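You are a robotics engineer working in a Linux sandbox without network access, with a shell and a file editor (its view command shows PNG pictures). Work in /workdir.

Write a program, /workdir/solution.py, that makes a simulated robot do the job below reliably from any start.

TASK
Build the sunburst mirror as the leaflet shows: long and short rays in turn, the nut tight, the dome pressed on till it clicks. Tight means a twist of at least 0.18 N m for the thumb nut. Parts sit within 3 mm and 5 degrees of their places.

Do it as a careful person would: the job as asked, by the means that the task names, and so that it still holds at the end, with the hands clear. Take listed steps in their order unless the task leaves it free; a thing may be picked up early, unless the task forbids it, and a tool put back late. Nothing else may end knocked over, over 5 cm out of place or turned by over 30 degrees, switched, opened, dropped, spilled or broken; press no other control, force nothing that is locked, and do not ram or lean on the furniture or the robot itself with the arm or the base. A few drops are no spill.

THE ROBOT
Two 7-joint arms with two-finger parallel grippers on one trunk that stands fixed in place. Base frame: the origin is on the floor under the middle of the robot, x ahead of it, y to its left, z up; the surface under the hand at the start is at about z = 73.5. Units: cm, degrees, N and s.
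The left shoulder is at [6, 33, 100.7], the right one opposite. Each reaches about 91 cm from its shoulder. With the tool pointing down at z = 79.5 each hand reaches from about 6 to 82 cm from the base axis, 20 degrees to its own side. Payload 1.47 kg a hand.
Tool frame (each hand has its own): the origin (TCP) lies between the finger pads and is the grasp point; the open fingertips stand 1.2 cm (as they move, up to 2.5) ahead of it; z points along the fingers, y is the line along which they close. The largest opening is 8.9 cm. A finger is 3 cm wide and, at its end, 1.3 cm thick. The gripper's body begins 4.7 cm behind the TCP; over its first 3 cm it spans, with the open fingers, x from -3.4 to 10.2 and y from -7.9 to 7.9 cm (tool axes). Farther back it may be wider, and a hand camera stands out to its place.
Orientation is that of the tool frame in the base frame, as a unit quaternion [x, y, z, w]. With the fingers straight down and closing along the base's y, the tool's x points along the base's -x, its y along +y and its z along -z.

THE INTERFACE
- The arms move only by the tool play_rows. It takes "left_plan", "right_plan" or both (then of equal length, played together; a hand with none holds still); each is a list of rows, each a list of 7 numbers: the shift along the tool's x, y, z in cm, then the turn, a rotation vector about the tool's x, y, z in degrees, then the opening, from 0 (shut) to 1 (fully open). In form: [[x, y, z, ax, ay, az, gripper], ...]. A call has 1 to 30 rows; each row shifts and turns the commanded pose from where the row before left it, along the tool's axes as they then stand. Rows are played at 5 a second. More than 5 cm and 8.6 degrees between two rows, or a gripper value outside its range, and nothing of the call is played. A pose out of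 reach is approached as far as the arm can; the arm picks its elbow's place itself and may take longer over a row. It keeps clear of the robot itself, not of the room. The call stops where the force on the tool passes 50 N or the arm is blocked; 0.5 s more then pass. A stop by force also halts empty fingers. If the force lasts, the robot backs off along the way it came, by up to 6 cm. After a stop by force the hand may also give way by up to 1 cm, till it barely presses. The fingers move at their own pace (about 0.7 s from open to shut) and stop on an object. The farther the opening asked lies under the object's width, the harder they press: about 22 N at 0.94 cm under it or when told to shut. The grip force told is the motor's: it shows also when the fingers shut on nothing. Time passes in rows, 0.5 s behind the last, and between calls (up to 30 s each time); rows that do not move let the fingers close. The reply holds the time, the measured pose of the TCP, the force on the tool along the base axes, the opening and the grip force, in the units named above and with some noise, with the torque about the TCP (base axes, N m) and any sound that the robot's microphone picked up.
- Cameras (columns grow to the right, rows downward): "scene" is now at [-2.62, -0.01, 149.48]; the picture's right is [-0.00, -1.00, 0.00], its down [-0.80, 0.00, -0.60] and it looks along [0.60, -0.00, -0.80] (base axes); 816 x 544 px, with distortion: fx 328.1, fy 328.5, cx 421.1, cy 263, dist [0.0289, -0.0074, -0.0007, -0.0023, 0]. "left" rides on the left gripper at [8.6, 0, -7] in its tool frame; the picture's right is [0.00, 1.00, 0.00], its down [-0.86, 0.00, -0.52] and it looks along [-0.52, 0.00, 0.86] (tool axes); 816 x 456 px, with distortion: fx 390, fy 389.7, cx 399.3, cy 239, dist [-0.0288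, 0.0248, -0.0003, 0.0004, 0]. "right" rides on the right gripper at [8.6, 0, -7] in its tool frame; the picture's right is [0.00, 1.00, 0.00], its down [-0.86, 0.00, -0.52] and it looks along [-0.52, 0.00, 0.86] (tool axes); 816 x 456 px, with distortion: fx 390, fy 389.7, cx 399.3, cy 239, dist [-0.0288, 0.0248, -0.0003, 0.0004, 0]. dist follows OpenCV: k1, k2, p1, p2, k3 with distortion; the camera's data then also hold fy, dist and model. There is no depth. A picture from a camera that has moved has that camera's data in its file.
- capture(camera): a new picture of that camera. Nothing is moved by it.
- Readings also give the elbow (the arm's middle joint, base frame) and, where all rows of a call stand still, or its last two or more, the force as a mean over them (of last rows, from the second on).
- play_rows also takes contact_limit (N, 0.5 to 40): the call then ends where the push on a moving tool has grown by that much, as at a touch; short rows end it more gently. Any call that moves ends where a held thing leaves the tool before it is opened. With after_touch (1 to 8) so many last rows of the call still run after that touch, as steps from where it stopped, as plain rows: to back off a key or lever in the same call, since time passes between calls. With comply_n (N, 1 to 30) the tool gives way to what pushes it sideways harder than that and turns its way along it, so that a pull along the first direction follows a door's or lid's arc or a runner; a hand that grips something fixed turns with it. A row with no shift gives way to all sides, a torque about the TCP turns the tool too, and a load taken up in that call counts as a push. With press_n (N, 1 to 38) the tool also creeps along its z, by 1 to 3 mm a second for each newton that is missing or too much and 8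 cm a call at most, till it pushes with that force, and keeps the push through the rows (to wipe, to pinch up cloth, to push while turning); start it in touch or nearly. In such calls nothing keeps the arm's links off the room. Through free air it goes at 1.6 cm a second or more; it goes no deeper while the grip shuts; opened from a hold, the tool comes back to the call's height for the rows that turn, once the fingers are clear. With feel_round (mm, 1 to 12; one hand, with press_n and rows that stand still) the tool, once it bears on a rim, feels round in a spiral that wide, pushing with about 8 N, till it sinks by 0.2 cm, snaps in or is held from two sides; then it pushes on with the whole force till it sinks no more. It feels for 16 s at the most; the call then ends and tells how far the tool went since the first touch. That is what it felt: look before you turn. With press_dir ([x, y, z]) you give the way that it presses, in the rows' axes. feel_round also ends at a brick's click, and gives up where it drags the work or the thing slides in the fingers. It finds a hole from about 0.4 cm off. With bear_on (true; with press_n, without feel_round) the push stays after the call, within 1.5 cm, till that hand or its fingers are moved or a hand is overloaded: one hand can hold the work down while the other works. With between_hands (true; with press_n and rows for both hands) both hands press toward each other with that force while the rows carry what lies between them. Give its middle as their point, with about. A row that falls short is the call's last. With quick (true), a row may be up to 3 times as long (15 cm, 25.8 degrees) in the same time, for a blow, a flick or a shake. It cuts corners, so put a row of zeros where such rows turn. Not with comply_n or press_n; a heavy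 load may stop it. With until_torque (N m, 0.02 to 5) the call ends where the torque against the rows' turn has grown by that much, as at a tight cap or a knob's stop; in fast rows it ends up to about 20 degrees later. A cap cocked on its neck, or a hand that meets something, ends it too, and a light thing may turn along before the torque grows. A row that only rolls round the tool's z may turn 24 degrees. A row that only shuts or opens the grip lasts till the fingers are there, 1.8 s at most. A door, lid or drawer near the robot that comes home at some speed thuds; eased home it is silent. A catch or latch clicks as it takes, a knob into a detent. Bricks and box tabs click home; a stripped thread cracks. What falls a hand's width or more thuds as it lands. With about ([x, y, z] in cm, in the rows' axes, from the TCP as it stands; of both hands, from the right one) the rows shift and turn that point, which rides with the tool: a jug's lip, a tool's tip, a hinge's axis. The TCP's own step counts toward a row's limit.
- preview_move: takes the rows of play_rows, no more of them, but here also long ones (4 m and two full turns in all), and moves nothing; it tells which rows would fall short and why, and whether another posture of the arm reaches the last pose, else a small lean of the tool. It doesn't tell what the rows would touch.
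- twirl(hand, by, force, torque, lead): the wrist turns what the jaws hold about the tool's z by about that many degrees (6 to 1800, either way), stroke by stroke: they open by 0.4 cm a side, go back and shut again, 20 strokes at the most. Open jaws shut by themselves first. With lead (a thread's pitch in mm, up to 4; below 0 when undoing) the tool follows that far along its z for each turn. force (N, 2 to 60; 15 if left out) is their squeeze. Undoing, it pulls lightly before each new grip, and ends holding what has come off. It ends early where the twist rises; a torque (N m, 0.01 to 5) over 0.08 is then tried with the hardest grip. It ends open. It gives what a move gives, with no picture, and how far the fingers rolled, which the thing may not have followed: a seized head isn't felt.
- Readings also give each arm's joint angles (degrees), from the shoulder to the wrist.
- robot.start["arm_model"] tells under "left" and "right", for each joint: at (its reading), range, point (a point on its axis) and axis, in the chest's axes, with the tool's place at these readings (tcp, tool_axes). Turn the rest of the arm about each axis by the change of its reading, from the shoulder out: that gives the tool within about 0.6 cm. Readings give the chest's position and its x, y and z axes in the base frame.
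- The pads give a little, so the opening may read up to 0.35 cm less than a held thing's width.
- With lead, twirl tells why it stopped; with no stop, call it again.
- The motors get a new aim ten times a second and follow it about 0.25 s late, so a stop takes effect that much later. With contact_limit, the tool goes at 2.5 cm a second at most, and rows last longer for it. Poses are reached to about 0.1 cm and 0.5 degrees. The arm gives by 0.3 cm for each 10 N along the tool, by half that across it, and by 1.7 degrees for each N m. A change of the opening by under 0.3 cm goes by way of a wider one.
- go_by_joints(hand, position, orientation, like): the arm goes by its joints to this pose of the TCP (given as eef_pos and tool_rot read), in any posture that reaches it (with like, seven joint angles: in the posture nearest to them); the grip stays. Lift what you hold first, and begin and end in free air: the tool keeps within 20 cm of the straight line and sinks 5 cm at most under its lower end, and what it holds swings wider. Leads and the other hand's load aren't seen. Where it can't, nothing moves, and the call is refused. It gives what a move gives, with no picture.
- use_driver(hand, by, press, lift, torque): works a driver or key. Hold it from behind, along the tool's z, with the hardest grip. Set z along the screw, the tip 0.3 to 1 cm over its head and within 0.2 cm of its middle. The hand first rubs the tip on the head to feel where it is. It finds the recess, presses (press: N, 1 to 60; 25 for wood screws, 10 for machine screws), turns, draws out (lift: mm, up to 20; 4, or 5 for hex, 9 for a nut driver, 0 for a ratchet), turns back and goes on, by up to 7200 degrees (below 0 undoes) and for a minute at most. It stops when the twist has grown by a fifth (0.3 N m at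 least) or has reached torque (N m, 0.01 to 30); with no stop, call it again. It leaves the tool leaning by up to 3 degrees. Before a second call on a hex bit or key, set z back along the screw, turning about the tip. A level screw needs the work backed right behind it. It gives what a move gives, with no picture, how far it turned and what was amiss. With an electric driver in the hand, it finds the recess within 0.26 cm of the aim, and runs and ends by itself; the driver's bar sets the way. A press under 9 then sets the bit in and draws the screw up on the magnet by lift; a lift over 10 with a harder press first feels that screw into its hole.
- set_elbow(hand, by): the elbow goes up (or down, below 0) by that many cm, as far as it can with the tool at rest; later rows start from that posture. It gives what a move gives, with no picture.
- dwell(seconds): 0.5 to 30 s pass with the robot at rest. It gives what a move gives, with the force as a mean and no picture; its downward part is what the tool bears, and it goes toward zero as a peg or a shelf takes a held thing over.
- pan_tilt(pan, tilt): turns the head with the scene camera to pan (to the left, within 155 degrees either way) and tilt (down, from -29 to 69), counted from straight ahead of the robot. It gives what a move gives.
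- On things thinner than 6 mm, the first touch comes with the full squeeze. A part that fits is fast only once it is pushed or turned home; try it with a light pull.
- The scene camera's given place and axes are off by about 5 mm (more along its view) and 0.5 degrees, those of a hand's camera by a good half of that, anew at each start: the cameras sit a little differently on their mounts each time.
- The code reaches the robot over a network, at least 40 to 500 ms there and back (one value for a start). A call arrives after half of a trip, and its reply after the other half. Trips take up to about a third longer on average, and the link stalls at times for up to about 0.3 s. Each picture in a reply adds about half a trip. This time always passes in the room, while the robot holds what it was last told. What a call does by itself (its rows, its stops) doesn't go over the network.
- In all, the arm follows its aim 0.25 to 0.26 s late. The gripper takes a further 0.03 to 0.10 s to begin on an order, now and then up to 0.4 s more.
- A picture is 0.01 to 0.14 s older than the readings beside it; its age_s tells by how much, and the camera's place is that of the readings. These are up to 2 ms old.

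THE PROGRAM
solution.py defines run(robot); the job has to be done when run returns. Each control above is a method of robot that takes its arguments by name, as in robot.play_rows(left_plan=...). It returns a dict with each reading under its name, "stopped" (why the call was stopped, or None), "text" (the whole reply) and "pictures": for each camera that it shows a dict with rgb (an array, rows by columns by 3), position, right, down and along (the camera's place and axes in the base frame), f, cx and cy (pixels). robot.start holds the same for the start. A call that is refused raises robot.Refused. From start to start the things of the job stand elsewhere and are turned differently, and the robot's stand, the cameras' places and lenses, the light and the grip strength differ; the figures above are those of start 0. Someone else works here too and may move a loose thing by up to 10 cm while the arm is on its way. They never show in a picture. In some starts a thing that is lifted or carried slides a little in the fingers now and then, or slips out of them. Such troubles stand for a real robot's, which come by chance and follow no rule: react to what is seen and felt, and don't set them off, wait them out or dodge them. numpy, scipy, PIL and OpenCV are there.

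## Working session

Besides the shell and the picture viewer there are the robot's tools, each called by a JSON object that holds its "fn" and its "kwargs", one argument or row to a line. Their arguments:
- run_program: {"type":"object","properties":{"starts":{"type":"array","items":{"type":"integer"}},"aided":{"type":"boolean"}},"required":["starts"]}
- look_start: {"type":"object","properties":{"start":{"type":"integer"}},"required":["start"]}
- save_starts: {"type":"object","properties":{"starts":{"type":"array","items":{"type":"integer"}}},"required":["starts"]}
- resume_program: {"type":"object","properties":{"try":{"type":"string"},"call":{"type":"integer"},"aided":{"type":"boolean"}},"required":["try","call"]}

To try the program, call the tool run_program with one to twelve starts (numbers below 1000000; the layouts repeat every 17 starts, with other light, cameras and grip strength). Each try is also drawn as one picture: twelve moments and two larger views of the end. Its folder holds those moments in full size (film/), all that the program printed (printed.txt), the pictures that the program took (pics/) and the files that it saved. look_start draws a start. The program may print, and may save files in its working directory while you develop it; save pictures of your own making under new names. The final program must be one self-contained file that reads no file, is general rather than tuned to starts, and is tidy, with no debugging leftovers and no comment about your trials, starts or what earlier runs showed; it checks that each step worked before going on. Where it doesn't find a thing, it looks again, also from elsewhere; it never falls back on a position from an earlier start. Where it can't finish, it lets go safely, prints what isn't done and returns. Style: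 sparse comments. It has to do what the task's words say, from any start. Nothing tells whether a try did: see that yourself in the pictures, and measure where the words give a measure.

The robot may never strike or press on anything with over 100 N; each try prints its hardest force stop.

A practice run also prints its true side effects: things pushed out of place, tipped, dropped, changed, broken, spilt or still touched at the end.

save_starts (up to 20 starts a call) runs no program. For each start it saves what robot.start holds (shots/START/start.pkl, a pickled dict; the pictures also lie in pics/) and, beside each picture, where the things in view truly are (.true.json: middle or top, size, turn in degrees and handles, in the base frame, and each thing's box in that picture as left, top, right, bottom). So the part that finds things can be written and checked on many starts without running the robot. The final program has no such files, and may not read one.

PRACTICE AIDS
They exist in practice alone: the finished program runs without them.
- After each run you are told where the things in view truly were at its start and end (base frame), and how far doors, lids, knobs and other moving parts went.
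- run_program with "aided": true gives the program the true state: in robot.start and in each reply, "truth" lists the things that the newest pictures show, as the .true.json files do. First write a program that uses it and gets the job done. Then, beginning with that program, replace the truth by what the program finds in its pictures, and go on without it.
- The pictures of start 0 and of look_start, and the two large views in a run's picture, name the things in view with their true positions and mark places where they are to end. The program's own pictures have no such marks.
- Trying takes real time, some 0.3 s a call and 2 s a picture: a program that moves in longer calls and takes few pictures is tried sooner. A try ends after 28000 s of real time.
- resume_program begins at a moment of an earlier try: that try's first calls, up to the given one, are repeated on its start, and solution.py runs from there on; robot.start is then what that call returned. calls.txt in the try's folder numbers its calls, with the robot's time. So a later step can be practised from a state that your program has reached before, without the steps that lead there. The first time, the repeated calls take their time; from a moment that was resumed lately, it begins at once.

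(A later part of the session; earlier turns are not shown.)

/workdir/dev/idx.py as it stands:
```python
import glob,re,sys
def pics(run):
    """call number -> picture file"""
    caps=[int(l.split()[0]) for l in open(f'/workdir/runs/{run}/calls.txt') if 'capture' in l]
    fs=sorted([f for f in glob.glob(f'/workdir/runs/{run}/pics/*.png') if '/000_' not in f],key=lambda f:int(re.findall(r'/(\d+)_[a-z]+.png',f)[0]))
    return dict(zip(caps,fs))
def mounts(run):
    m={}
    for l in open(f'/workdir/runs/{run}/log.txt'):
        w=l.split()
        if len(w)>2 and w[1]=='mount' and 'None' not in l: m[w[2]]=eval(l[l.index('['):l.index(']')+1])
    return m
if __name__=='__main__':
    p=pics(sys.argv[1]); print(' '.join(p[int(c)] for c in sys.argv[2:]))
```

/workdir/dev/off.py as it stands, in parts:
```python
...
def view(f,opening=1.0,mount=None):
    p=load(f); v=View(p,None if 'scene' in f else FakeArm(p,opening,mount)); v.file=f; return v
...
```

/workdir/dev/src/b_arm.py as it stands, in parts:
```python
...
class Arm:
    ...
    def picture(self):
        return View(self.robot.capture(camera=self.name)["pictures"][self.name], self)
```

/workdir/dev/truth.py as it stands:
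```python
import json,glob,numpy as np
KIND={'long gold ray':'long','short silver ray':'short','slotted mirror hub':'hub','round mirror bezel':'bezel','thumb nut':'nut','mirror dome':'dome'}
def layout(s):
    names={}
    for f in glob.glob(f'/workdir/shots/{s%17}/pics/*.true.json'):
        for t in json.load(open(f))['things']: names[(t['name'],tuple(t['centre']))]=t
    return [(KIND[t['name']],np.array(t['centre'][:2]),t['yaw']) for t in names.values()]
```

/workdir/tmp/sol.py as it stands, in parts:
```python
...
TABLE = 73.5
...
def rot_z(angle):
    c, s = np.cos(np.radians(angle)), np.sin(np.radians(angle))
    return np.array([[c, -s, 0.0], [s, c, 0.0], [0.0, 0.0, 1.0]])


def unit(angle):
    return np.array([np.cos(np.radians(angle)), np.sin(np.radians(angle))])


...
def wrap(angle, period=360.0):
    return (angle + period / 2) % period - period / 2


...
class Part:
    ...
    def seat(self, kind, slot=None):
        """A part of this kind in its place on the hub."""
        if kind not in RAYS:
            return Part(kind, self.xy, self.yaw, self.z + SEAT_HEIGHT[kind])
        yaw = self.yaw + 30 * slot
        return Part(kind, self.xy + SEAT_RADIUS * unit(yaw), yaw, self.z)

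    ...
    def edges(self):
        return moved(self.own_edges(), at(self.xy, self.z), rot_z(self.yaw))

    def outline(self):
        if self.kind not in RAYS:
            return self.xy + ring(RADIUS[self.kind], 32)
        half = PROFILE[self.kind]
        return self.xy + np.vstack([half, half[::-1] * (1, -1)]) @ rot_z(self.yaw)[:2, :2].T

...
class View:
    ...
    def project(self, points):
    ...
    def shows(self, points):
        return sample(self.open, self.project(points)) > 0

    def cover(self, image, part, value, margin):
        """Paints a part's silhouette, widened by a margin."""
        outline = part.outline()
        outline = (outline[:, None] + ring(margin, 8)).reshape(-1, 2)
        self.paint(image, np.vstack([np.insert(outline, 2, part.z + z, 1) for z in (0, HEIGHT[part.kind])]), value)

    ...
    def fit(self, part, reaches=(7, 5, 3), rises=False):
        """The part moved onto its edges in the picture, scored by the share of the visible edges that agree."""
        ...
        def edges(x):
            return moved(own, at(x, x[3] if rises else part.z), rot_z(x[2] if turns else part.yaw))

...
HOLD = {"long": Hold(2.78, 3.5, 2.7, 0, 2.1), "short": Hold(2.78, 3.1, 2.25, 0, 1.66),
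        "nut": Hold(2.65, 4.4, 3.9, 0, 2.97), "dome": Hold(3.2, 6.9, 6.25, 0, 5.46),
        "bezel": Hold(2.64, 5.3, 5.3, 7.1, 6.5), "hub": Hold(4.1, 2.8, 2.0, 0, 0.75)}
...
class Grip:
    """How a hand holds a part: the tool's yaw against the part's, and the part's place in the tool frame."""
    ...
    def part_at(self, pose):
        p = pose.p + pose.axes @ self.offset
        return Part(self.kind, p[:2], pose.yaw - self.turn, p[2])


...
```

View /workdir/tmp/v.png

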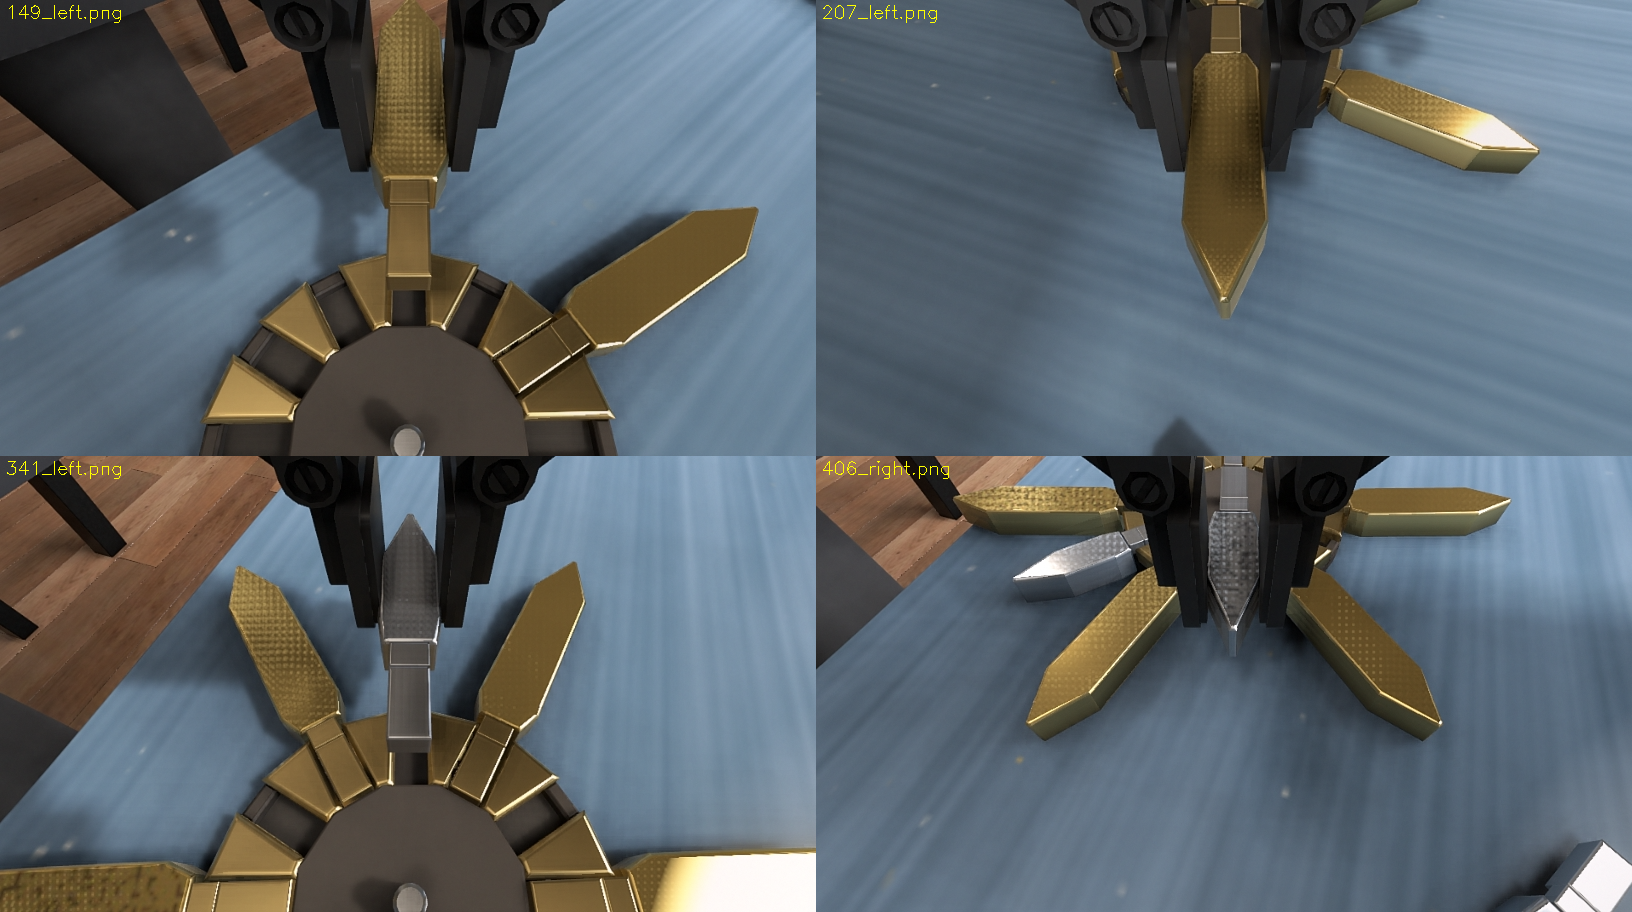

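```bash
cd /workdir/dev; cat > t_gauge.py <<'E'
from off import *
from idx import pics,mounts
import re
def cases(run):
    P,M=pics(run),mounts(run); out=[]; n=0
    for l in open(f'/workdir/runs/{run}/log.txt'):
        w=l.split()
        if w[1]=='grasp':
            arm=w[2]; kind=w[3][1:]; turn=float(l.split('>')[1].split()[0]); d=eval(l[l.index('['):]); yaw=float(w[6]); n=0
            off=np.array([np.dot(-np.array(d[:2]),-unit(yaw+turn)),0,2.78+d[2]])
        if w[1]=='gauge':
            f=P[int(w[0])]; v=view(f,HOLD[kind].held,np.array(M[arm])); v.arm.opening=HOLD[kind].held
            g=Grip(v.arm,kind,turn,off.copy()); t=eval(l.split('true ')[1].split(' z')[0])
            out.append((int(w[0]),n,v,g,np.array([float(w[3]),float(w[4])])+t,float(l.split()[-3]),float(l.split()[-1]))); n+=1
    return out
if __name__=='__main__':
    ims=[]
    for c,n,v,g,t,z,yaw in cases('019_start1'):
        if c in (120,173,297,359):
            p=g.part_at(v.arm.pose); k=3
            im=cv2.resize(v.picture['rgb'][:,:,::-1],None,fx=k,fy=k,interpolation=cv2.INTER_CUBIC)
            o=p.outline()
            for z,col in ((0,(0,0,255)),(1.4,(0,255,0))):
                for a,b in zip(o,np.roll(o,1,0)):
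                    for u in v.project(np.insert(np.linspace(a,b,12),2,p.z+z,1)): cv2.circle(im,tuple(int(round(x)) for x in (u+.5)*k-.5),1,col,-1)
            ims.append(im[130*k:,335*k:465*k][::-1,::-1])
    cv2.imwrite('../tmp/v.png',np.hstack(ims))
E
python3 t_gauge.py
```

```text
(no output)
```

View /workdir/tmp/v.png

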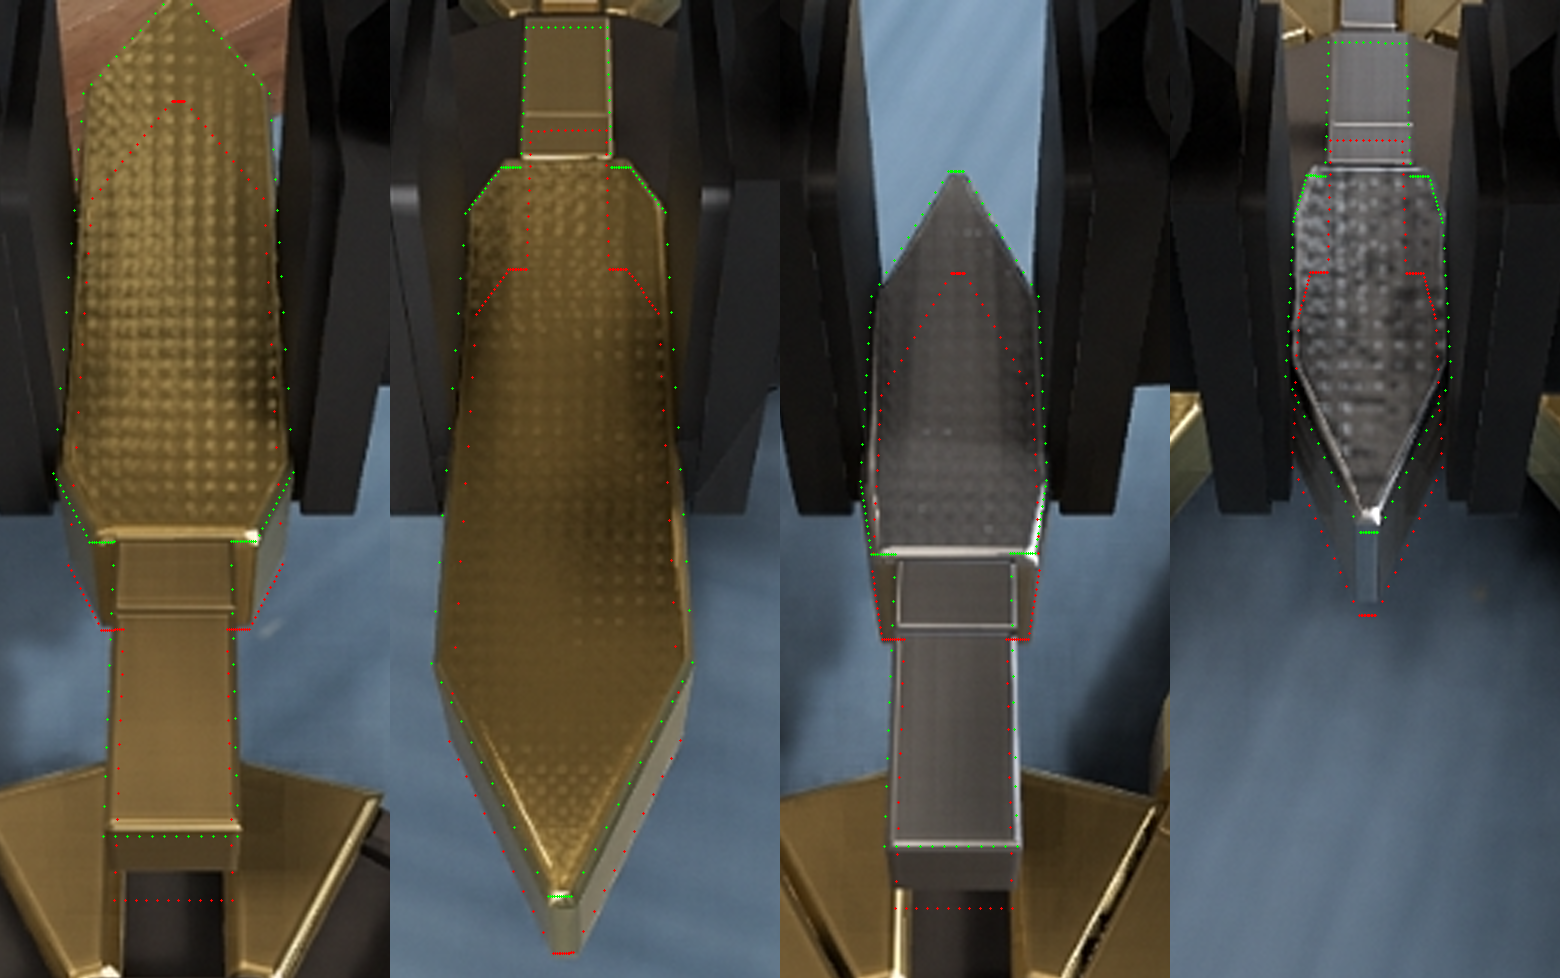

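```bash
cd /workdir/dev; cat > t_gauge2.py <<'E'
from t_gauge import *
for run in ('019_start1','019_start11'):
    for c,n,v,g,t,z,yaw in cases(run):
        if n: continue
        p=g.part_at(v.arm.pose)
        h=v.fit(p,(10,6,4,3))
        R=rot_z(p.yaw)[:2,:2]
        print(run[4:],c,v.file[-8:-4],g.kind,g.turn,'true-grasp',(t-p.xy)@R,f'dz {z-.7-p.z:.2f} dyaw {wrap(yaw-p.yaw):.1f}','fit-grasp',(h.xy-p.xy)@R,f'{wrap(h.yaw-p.yaw):.1f}')
E
python3 t_gauge2.py
```

```text
start1 99 left long 0.0 true-grasp [0.06 0.06] dz 0.02 dyaw -0.3 fit-grasp [0.06 0.03] 0.5
start1 120 left long 0.0 true-grasp [0.09 0.04] dz -0.08 dyaw 0.2 fit-grasp [ 0.05 -0.04] -0.2
start1 142 left long 0.0 true-grasp [0.02 0.09] dz -0.00 dyaw -0.3 fit-grasp [-0.01 -0.03] -0.2
start1 173 left long 180.0 true-grasp [-0.04 -0.02] dz 0.05 dyaw -0.3 fit-grasp [0.04 0.  ] 0.0
start1 196 left long 0.0 true-grasp [ 0.09 -0.06] dz 0.01 dyaw 0.4 fit-grasp [ 0.05 -0.02] -0.3
start1 263 left long 180.0 true-grasp [-0.01  0.  ] dz -0.01 dyaw -0.3 fit-grasp [-0.07  0.03] -0.0
start1 297 left short 0.0 true-grasp [-0.05 -0.01] dz -0.04 dyaw -0.3 fit-grasp [-0.01 -0.01] 0.1
start1 336 ight short 0.0 true-grasp [-0.07  0.07] dz 0.04 dyaw 0.3 fit-grasp [0.01 0.02] 0.4
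start1 359 ight short 180.0 true-grasp [-0.1  -0.02] dz 0.00 dyaw -0.0 fit-grasp [-0.25  0.02] -0.1
start1 423 ight short 0.0 true-grasp [-0.06  0.  ] dz 0.03 dyaw -0.1 fit-grasp [-0.04 -0.04] 0.1
start1 447 ight short 0.0 true-grasp [-0.03 -0.03] dz 0.04 dyaw 0.1 fit-grasp [-0.06 -0.01] -0.2
start1 487 ight short 180.0 true-grasp [ 0.04 -0.02] dz 0.04 dyaw -0.1 fit-grasp [-0.29  0.05] 0.7
start11 55 left long 0.0 true-grasp [ 0.12 -0.07] dz -0.05 dyaw 0.2 fit-grasp [0.08 0.  ] 0.1
start11 80 left long 180.0 true-grasp [-0.01  0.03] dz -0.08 dyaw -0.2 fit-grasp [-0.07  0.02] 0.5
start11 100 left long 0.0 true-grasp [0.1  0.01] dz 0.01 dyaw -0.2 fit-grasp [ 0.1  -0.01] 0.3
start11 130 left long 0.0 true-grasp [ 0.06 -0.02] dz -0.06 dyaw -0.3 fit-grasp [0.03 0.  ] 0.4
start11 200 ight long 0.0 true-grasp [0.08 0.05] dz 0.14 dyaw -0.6 fit-grasp [ 0.14 -0.02] -0.4
start11 239 ight long 180.0 true-grasp [ 0.14 -0.01] dz 0.15 dyaw 0.2 fit-grasp [-0.12  0.04] -0.1
start11 260 left long 180.0 true-grasp [-0.13 -0.05] dz 0.01 dyaw 0.2 fit-grasp [-0.13 -0.01] 0.2
start11 305 left long 0.0 true-grasp [0.02 0.02] dz -0.06 dyaw 0.1 fit-grasp [ 0.08 -0.02] -0.2
start11 334 left short 180.0 true-grasp [0.13 0.04] dz -0.01 dyaw 0.4 fit-grasp [-0.01  0.01] 1.0
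start11 386 ight short 0.0 true-grasp [0.05 0.  ] dz -0.22 dyaw 0.3 fit-grasp [-0.02 -0.01] -0.3
start11 435 ight short 0.0 true-grasp [0.04 0.07] dz -0.00 dyaw -0.1 fit-grasp [ 0.01 -0.02] -0.2
start11 460 ight short 180.0 true-grasp [0.2  0.01] dz 0.21 dyaw 0.2 fit-grasp [0.04 0.01] -0.2
start11 531 ight short 0.0 true-grasp [-0.02  0.06] dz 0.06 dyaw 0.7 fit-grasp [-0.05 -0.02] 0.0
start11 580 ight short 180.0 true-grasp [-0.08 -0.02] dz 0.03 dyaw -0.5 fit-grasp [-0.32  0.03] -0.1
start11 637 left short 0.0 true-grasp [ 0.07 -0.  ] dz -0.00 dyaw 0.4 fit-grasp [0.13 0.01] -0.2
start11 656 left short 180.0 true-grasp [ 0.05 -0.02] dz -0.05 dyaw 0.0 fit-grasp [-0.18  0.01] 0.1
start11 688 ight short 0.0 true-grasp [ 0.04 -0.05] dz 0.03 dyaw 0.4 fit-grasp [ 0.04 -0.01] -0.6
```

```bash
cd /workdir/dev; cat > t_hover.py <<'E'
from t_gauge import *
for run in ('019_start1','019_start11'):
    L=[l for l in open(f'/workdir/runs/{run}/log.txt')]
    C={c[0]:c for c in cases(run)}
    slots={}
    for i,l in enumerate(L):
        w=l.split()
        if w[1]=='sight' and w[2]=='<hub':
            hub=Part('hub',np.array([float(w[3]),float(w[4])]),float(w[5])); tr=np.array(eval(l.split('true ')[1].split(' z')[0]))
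        if w[1]=='insert': slot=int(w[2])
        if w[1]=='seat' and 'TROUBLE' not in L[i+1]: slots[slot]=w[2][1:]
        if w[1]=='gauge':
            c,n,v,g,t,z,yaw=C[int(w[0])]
            if g.turn: continue
            hub.slots=dict(slots); p=g.part_at(v.arm.pose); v.cover(v.open,p,0,0.3)
            h=v.fit(hub); s=int(L[i+1].split()[2]); a,b=hub.seat(g.kind,s),h.seat(g.kind,s); R=rot_z(a.yaw)[:2,:2]
            tang=lambda q:q.xy-4.3*unit(q.yaw)
            print(run[4:],c,n,len(slots),f'vis {v.shows(hub.edges()[:,:3]).mean():.2f} s {h.score:.2f}','tang d',(tang(b)-tang(a))@R,f'dyaw {h.yaw-hub.yaw:.2f}','true-bring',tr@R,'h',L[i+1].split(']')[0].split()[-1])
E
python3 t_hover.py
```

```text
start1 99 0 0 vis 0.42 s 0.77 tang d [-0.02 -0.02] dyaw -0.01 true-bring [ 0.   -0.02] h -0.0
start1 120 0 1 vis 0.45 s 0.64 tang d [-0.01 -0.  ] dyaw 0.58 true-bring [-0.06  0.04] h 0.02
start1 142 0 2 vis 0.43 s 0.81 tang d [-0.03 -0.01] dyaw 0.44 true-bring [-0.01  0.08] h 0.55
start1 150 1 2 vis 0.44 s 0.78 tang d [-0.07 -0.02] dyaw 0.18 true-bring [0.02 0.02] h 0.0
start1 196 0 4 vis 0.41 s 0.72 tang d [ 0. -0.] dyaw 0.22 true-bring [ 0.01 -0.02] h 0.01
start1 297 0 6 vis 0.41 s 0.55 tang d [0.01 0.05] dyaw 0.51 true-bring [-0.02 -0.  ] h 0.01
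start1 336 0 7 vis 0.42 s 0.60 tang d [-0.06 -0.03] dyaw 0.29 true-bring [-0.03  0.04] h -0.04
start1 423 0 9 vis 0.40 s 0.63 tang d [-0.03  0.01] dyaw -0.12 true-bring [-0.09  0.03] h -0.02
start1 447 0 10 vis 0.41 s 0.52 tang d [ 0.   -0.02] dyaw -0.39 true-bring [ 0.06 -0.02] h -0.02
start11 55 0 0 vis 0.43 s 0.73 tang d [-0.03 -0.06] dyaw 0.61 true-bring [-0.03 -0.03] h 0.03
start11 100 0 2 vis 0.46 s 0.58 tang d [ 0.01 -0.03] dyaw 0.38 true-bring [ 0.08 -0.02] h 0.52
start11 107 1 2 vis 0.46 s 0.54 tang d [-0.   -0.01] dyaw 0.44 true-bring [-0.01 -0.01] h 0.0
start11 130 0 3 vis 0.42 s 0.71 tang d [-0.04 -0.03] dyaw 0.46 true-bring [-0.05 -0.04] h 0.53
start11 139 1 3 vis 0.42 s 0.70 tang d [-0.09 -0.07] dyaw 0.32 true-bring [-0.06 -0.06] h 0.21
start11 148 2 3 vis 0.43 s 0.60 tang d [-0.05 -0.04] dyaw 0.33 true-bring [-0.04  0.04] h 0.53
start11 155 3 3 vis 0.44 s 0.63 tang d [-0.05 -0.  ] dyaw 0.21 true-bring [-0.04  0.04] h 0.53
start11 200 0 3 vis 0.48 s 0.64 tang d [-0.09 -0.02] dyaw 0.49 true-bring [-0.02  0.06] h 0.76
start11 209 1 3 vis 0.48 s 0.67 tang d [-0.06 -0.02] dyaw 0.42 true-bring [-0.02 -0.03] h 0.19
start11 305 0 5 vis 0.43 s 0.62 tang d [-0.03 -0.03] dyaw 0.13 true-bring [-0.    0.07] h 0.67
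start11 313 1 5 vis 0.42 s 0.71 tang d [ 0.01 -0.03] dyaw -0.06 true-bring [-0.03  0.04] h -0.0
start11 386 0 6 vis 0.42 s 0.70 tang d [ 0.03 -0.02] dyaw -0.52 true-bring [0.01 0.04] h 0.87
start11 392 1 6 vis 0.43 s 0.83 tang d [-0.01  0.02] dyaw 0.04 true-bring [ 0.04 -0.01] h 0.48
start11 400 2 6 vis 0.43 s 0.72 tang d [-0.03  0.03] dyaw -0.10 true-bring [-0.01  0.01] h 0.5
start11 409 3 6 vis 0.43 s 0.68 tang d [-0.03  0.06] dyaw 0.20 true-bring [-0.    0.05] h 0.64
start11 435 0 6 vis 0.41 s 0.62 tang d [-0.1  -0.01] dyaw 0.36 true-bring [ 0.03 -0.03] h 0.02
start11 531 0 8 vis 0.41 s 0.64 tang d [-0.04 -0.03] dyaw 0.05 true-bring [-0.03  0.02] h 0.53
start11 539 1 8 vis 0.42 s 0.63 tang d [-0.03  0.02] dyaw 0.08 true-bring [-0.01  0.06] h 0.67
start11 550 2 8 vis 0.42 s 0.65 tang d [-0.02  0.02] dyaw 0.19 true-bring [-0.    0.07] h 0.21
start11 557 3 8 vis 0.42 s 0.70 tang d [-0.04 -0.02] dyaw 0.14 true-bring [-0.07  0.05] h 0.25
start11 637 0 9 vis 0.41 s 0.64 tang d [-0.09 -0.01] dyaw 0.05 true-bring [-0.01 -0.04] h -0.01
start11 688 0 11 vis 0.42 s 0.78 tang d [-0.01  0.02] dyaw -0.08 true-bring [ 0.02 -0.05] h -0.02
```

```bash
cd /workdir/dev; cat > t_ins.py <<'E'
from t_gauge import *
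for run in ('019_start1','019_start11'):
    L=[l for l in open(f'/workdir/runs/{run}/log.txt')]
    C={c[0]:c for c in cases(run)}
    for i,l in enumerate(L):
        w=l.split()
        if w[1]=='gauge':
            c,n,v,g,t,z,yaw=C[int(w[0])]
            if n: continue
            m=L[i+1]; e=np.array(eval(m[m.index('['):m.index(']')+1])); tr=np.array(eval(m.split('true ')[1].split(' z')[0]))
            R=rot_z(float(w[5]))[:2,:2]; ga=np.array(eval(l[l.index('['):l.index(']')+1]))*(-1 if g.turn else 1); dy=float(l.split(']')[1].split()[0]); sc=float(w[7][1:-1])
            if sc<=.45: ga*=0; dy=0
            print(run[4:],c,g.kind,g.turn,'arm',e[:2]@R,'gauge',ga,dy,'=> tang',e[:2]@R-ga+[.03,np.radians(dy)*4.3],'true',tr@R+[.03,0],'H',e[2])
E
python3 t_ins.py
```

```text
start1 99 long 0.0 arm [0.12 0.04] gauge [0.06 0.02] 0.52 => tang [0.09 0.06] true [0.16 0.02] H -0.0
start1 120 long 0.0 arm [ 0.01 -0.01] gauge [ 0.02 -0.06] -0.21 => tang [0.02 0.04] true [0.01 0.05] H 0.02
start1 142 long 0.0 arm [-0.11  0.1 ] gauge [-0.07 -0.08] -0.07 => tang [-0.01  0.18] true [0.   0.19] H 0.55
start1 173 long 180.0 arm [-0.07  0.01] gauge [-0.14 -0.01] -0.09 => tang [0.1  0.02] true [ 0.11 -0.02] H 0.14
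start1 196 long 0.0 arm [ 0.02 -0.1 ] gauge [ 0.02 -0.04] -0.49 => tang [ 0.03 -0.09] true [ 0.07 -0.06] H 0.01
start1 263 long 180.0 arm [ 0.05 -0.03] gauge [-0.04  0.05] -0.04 => tang [ 0.12 -0.09] true [ 0.15 -0.05] H 0.2
start1 297 short 0.0 arm [-0.16  0.04] gauge [-0.04 -0.04] 0.09 => tang [-0.09  0.09] true [-0.21  0.05] H 0.01
start1 336 short 0.0 arm [0.08 0.14] gauge [ 0.01 -0.02] 0.36 => tang [0.1  0.18] true [0.04 0.09] H -0.04
start1 359 short 180.0 arm [0.02 0.12] gauge [-0.25 -0.  ] -0.27 => tang [0.3 0.1] true [0.23 0.09] H 0.57
start1 423 short 0.0 arm [-0.13 -0.08] gauge [-0.07 -0.05] 0.05 => tang [-0.03 -0.02] true [-0.09 -0.06] H -0.02
start1 447 short 0.0 arm [ 0.04 -0.06] gauge [-0.12  0.01] -0.2 => tang [ 0.19 -0.09] true [ 0.05 -0.12] H -0.02
start1 487 short 180.0 arm [-0.03  0.03] gauge [-0.25  0.08] 0.01 => tang [ 0.25 -0.05] true [ 0.23 -0.04] H 0.31
start11 55 long 0.0 arm [0.01 0.03] gauge [0.04 0.02] -0.28 => tang [ 0.   -0.01] true [0.11 0.05] H 0.03
start11 80 long 180.0 arm [0.08 0.06] gauge [-0.03 -0.  ] 0.47 => tang [0.14 0.1 ] true [0.16 0.01] H 0.01
start11 100 long 0.0 arm [-0.01 -0.06] gauge [ 0. -0.] 0 => tang [ 0.02 -0.06] true [ 0.11 -0.1 ] H 0.52
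start11 130 long 0.0 arm [-0.01  0.01] gauge [0.03 0.07] 0.61 => tang [-0.01 -0.01] true [ 0.04 -0.07] H 0.53
start11 200 long 0.0 arm [0.   0.06] gauge [ 0.24 -0.03] -0.22 => tang [-0.21  0.07] true [-0.14  0.06] H 0.76
start11 239 long 180.0 arm [-0.02  0.01] gauge [-0.08  0.07] -0.15 => tang [ 0.09 -0.08] true [ 0.31 -0.02] H 0.05
start11 260 long 180.0 arm [-0.1  -0.02] gauge [-0.05  0.03] 0.08 => tang [-0.02 -0.04] true [-0.01 -0.11] H -0.04
start11 305 long 0.0 arm [0.07 0.07] gauge [0.27 0.  ] -0.08 => tang [-0.17  0.06] true [-0.09  0.11] H 0.67
start11 334 short 180.0 arm [ 0.06 -0.  ] gauge [-0.02  0.05] 1.31 => tang [0.11 0.04] true [ 0.28 -0.06] H 0.38
start11 386 short 0.0 arm [ 0.05 -0.01] gauge [-0.07 -0.02] -0.79 => tang [ 0.15 -0.05] true [0.19 0.01] H 0.87
start11 435 short 0.0 arm [-0.03  0.05] gauge [-0.05 -0.03] -0.14 => tang [0.05 0.07] true [0.03 0.06] H 0.02
start11 460 short 180.0 arm [-0.03  0.01] gauge [0.1 0. ] -0.21 => tang [-0.1  -0.01] true [ 0.16 -0.02] H -0.03
start11 531 short 0.0 arm [-0.05 -0.07] gauge [-0.07 -0.07] 0.05 => tang [0.05 0.  ] true [ 0.01 -0.01] H 0.53
start11 580 short 180.0 arm [-0.05 -0.02] gauge [-0.32 -0.02] -0.08 => tang [ 0.3  -0.01] true [ 0.3  -0.01] H 0.42
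start11 637 short 0.0 arm [-0.01 -0.02] gauge [0.07 0.01] -0.16 => tang [-0.05 -0.04] true [-0.02 -0.03] H -0.01
start11 656 short 180.0 arm [0.07 0.05] gauge [-0.23 -0.01] 0.12 => tang [0.33 0.06] true [0.43 0.07] H 0.38
start11 688 short 0.0 arm [0.01 0.08] gauge [-0.05  0.01] -0.53 => tang [0.09 0.03] true [0.03 0.1 ] H -0.02
```

```bash
cd /workdir; sed -n '/^  9[0-9] /,/^ 16[0-9] /p' runs/019_start11/log.txt | cut -c1-170 | sed 's/ z0.00//; s/ | true/ |/' | head -32; sed -n '/^ 52[0-9] /,/^ 56[0-9] /p' runs/019_start11/log.txt | grep -E "sight|grasp" | cut -c1-170 | sed 's/ z0.00//; s/ | true/ |/' | head -8; sed -n '94,104p;124,134p;529,535p' runs/019_start11/calls.txt | tr '\n' ';'
```

```text
  92 sight <long 41.25 27.16 67.9 s1.50> | [0.0, 0.02] z 74.2 yaw 68.0
  95 grasp left <long 41.25 27.16 67.9 s1.50> 0 3.50 2.10 [-0.02, 0.02, -0.14]
  98 sight <hub 42.46 7.83 12.1 s1.75> | [0.04, 0.07] z 74.9 yaw -108.0
 100 gauge <long 45.16 16.14 72.4 z3.29 s0.37> [0.37, -0.02] 0.22 z 0.17 | [-0.1, -0.26] z 77.6 yaw 72.0
 103 insert 2 [0.05, -0.03, 0.52] | [0.12, 0.05] z 74.7 yaw 72.0
 105 sight <hub 42.49 7.81 12.1 s1.72> | [0.01, -0.01] z 74.9 yaw -108.0
 107 gauge <long 45.11 15.95 72.3 z3.41 s0.44> [0.04, 0.0] 0.15 z 0.09 | [-0.05, 0.03] z 77.6 yaw 72.0
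 112 insert 2 [-0.01, 0.02, 0.0] | [-0.03, -0.0] z 74.2 yaw 72.0
 116 sight <hub 42.44 7.83 12.3 s1.80> | [0.06, 0.07] z 74.9 yaw -108.0
 116 seat <long 45.01 15.88 71.8 s0.86> [0.07, -0.01] -0.49 | [0.05, 0.1] z 74.2 yaw 72.0
 119 sight <long 52.90 44.02 94.5 s1.50> | [0.01, 0.05] z 74.2 yaw 95.0
 125 grasp left <long 52.90 44.02 94.5 s1.50> 0 3.50 2.09 [-0.02, 0.08, -0.04]
 128 sight <hub 42.46 7.85 12.3 s1.76> | [0.04, 0.05] z 74.9 yaw -108.0
 130 gauge <long 34.14 6.09 -167.1 z3.39 s0.60> [0.03, 0.07] 0.61 z 0.19 | [-0.02, 0.04] z 77.6 yaw -168.0
 135 insert 6 [0.01, -0.01, 0.53] | [-0.03, 0.07] z 74.8 yaw -169.0
 137 sight <hub 42.45 7.83 12.4 s1.78> | [0.05, 0.07] z 74.9 yaw -108.0
 139 gauge <long 34.12 6.09 -168.1 z3.44 s0.58> [-0.05, -0.09] -0.51 z 0.13 | [0.0, -0.06] z 77.6 yaw -168.0
 144 insert 6 [0.03, 0.0, 0.21] | [-0.04, 0.01] z 74.4 yaw -168.0
 146 sight <hub 42.45 7.83 12.3 s1.78> | [0.05, -0.03] z 74.9 yaw -108.0
 148 gauge <long 34.47 5.94 -166.0 z3.49 s0.59> [-0.32, 0.13] 1.58 z 0.39 | [-0.35, -0.01] z 77.7 yaw -168.0
 151 insert 6 [0.04, -0.01, 0.53] | [-0.31, 0.09] z 74.7 yaw -169.0
 153 sight <hub 42.45 7.83 12.4 s1.80> | [0.05, -0.03] z 74.9 yaw -108.0
 155 gauge <long 34.10 5.96 -168.0 z3.45 s0.53> [0.06, -0.01] -0.12 z 0.37 | [-0.37, 0.07] z 77.7 yaw -169.0
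 160 insert 6 [-0.11, -0.09, 0.53] | [-0.44, 0.02] z 74.7 yaw -169.0
 524 grasp right <short 53.63 -8.32 -46.5 s1.56> 0 3.10 1.74 [0.03, 0.02, -0.1]
 529 sight <hub 42.48 7.73 11.2 s1.63> | [0.02, -0.03] z 74.9 yaw -108.0
 537 sight <hub 42.51 7.76 11.1 s1.65> | [-0.01, -0.06] z 74.9 yaw -108.0
 548 sight <hub 42.52 7.77 11.1 s1.61> | [-0.02, -0.07] z 74.9 yaw -109.0
 555 sight <hub 42.45 7.77 11.2 s1.63> | [0.05, -0.07] z 74.9 yaw -108.0
94 230.1 s play_rows;95 231.5 s play_rows;96 233.2 s play_rows;97 236.4 s play_rows;98 236.7 s capture;99 241.3 s play_rows;100 241.5 s capture;101 243.6 s play_rows;102 244.6 s play_rows;103 247.1 s play_rows;104 250.5 s play_rows;124 289.8 s play_rows;125 291.3 s play_rows;126 293.1 s play_rows;127 298.2 s play_rows;128 298.4 s capture;129 303.2 s play_rows;130 303.4 s capture;131 305.6 s play_rows;132 306.6 s play_rows;133 307.5 s play_rows;134 308.5 s play_rows;529 1266.5 s capture;530 1271.5 s play_rows;531 1271.8 s capture;532 1273.9 s play_rows;533 1276.5 s play_rows;534 1280.0 s play_rows;535 1280.2 s capture;
```

```bash
cd /workdir/dev; cat > t_ov.py <<'E'
from t_gauge import *
run='019_start11'
L=[l for l in open(f'/workdir/runs/{run}/log.txt')]
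C={c[0]:c for c in cases(run)}; ims=[]
for i,l in enumerate(L):
    w=l.split()
    if w[1]=='sight' and w[2]=='<hub': hub=Part('hub',np.array([float(w[3]),float(w[4])]),float(w[5]))
    if w[1]=='gauge' and int(w[0]) in (100,130,531,688):
        c,n,v,g,t,z,yaw=C[int(w[0])]; p=g.part_at(v.arm.pose); k=4
        im=cv2.resize(v.picture['rgb'][:,:,::-1],None,fx=k,fy=k,interpolation=cv2.INTER_CUBIC)
        def poly(o,z,col):
            for a,b in zip(o,np.roll(o,1,0)):
                for u in v.project(np.insert(np.linspace(a,b,14),2,z,1)): cv2.circle(im,tuple(int(round(x)) for x in (u+.5)*k-.5),1,col,-1)
        poly(p.outline(),p.z+1.4,(0,255,0))
        s=int(L[i+1].split()[2]); R=rot_z(hub.yaw+30*s)[:2,:2]
        for d in (-30,0,30): poly(hub.xy+np.array([[3,.54],[5.5,.54],[5.5,-.54],[3,-.54]])@rot_z(hub.yaw+30*s+d)[:2,:2].T,TABLE+1.4,(0,0,255))
        ims.append(im[90*k:300*k,350*k:450*k][::-1,::-1])
cv2.imwrite('../tmp/v.png',np.hstack(ims))
E
python3 t_ov.py
```

```text
(no output)
```

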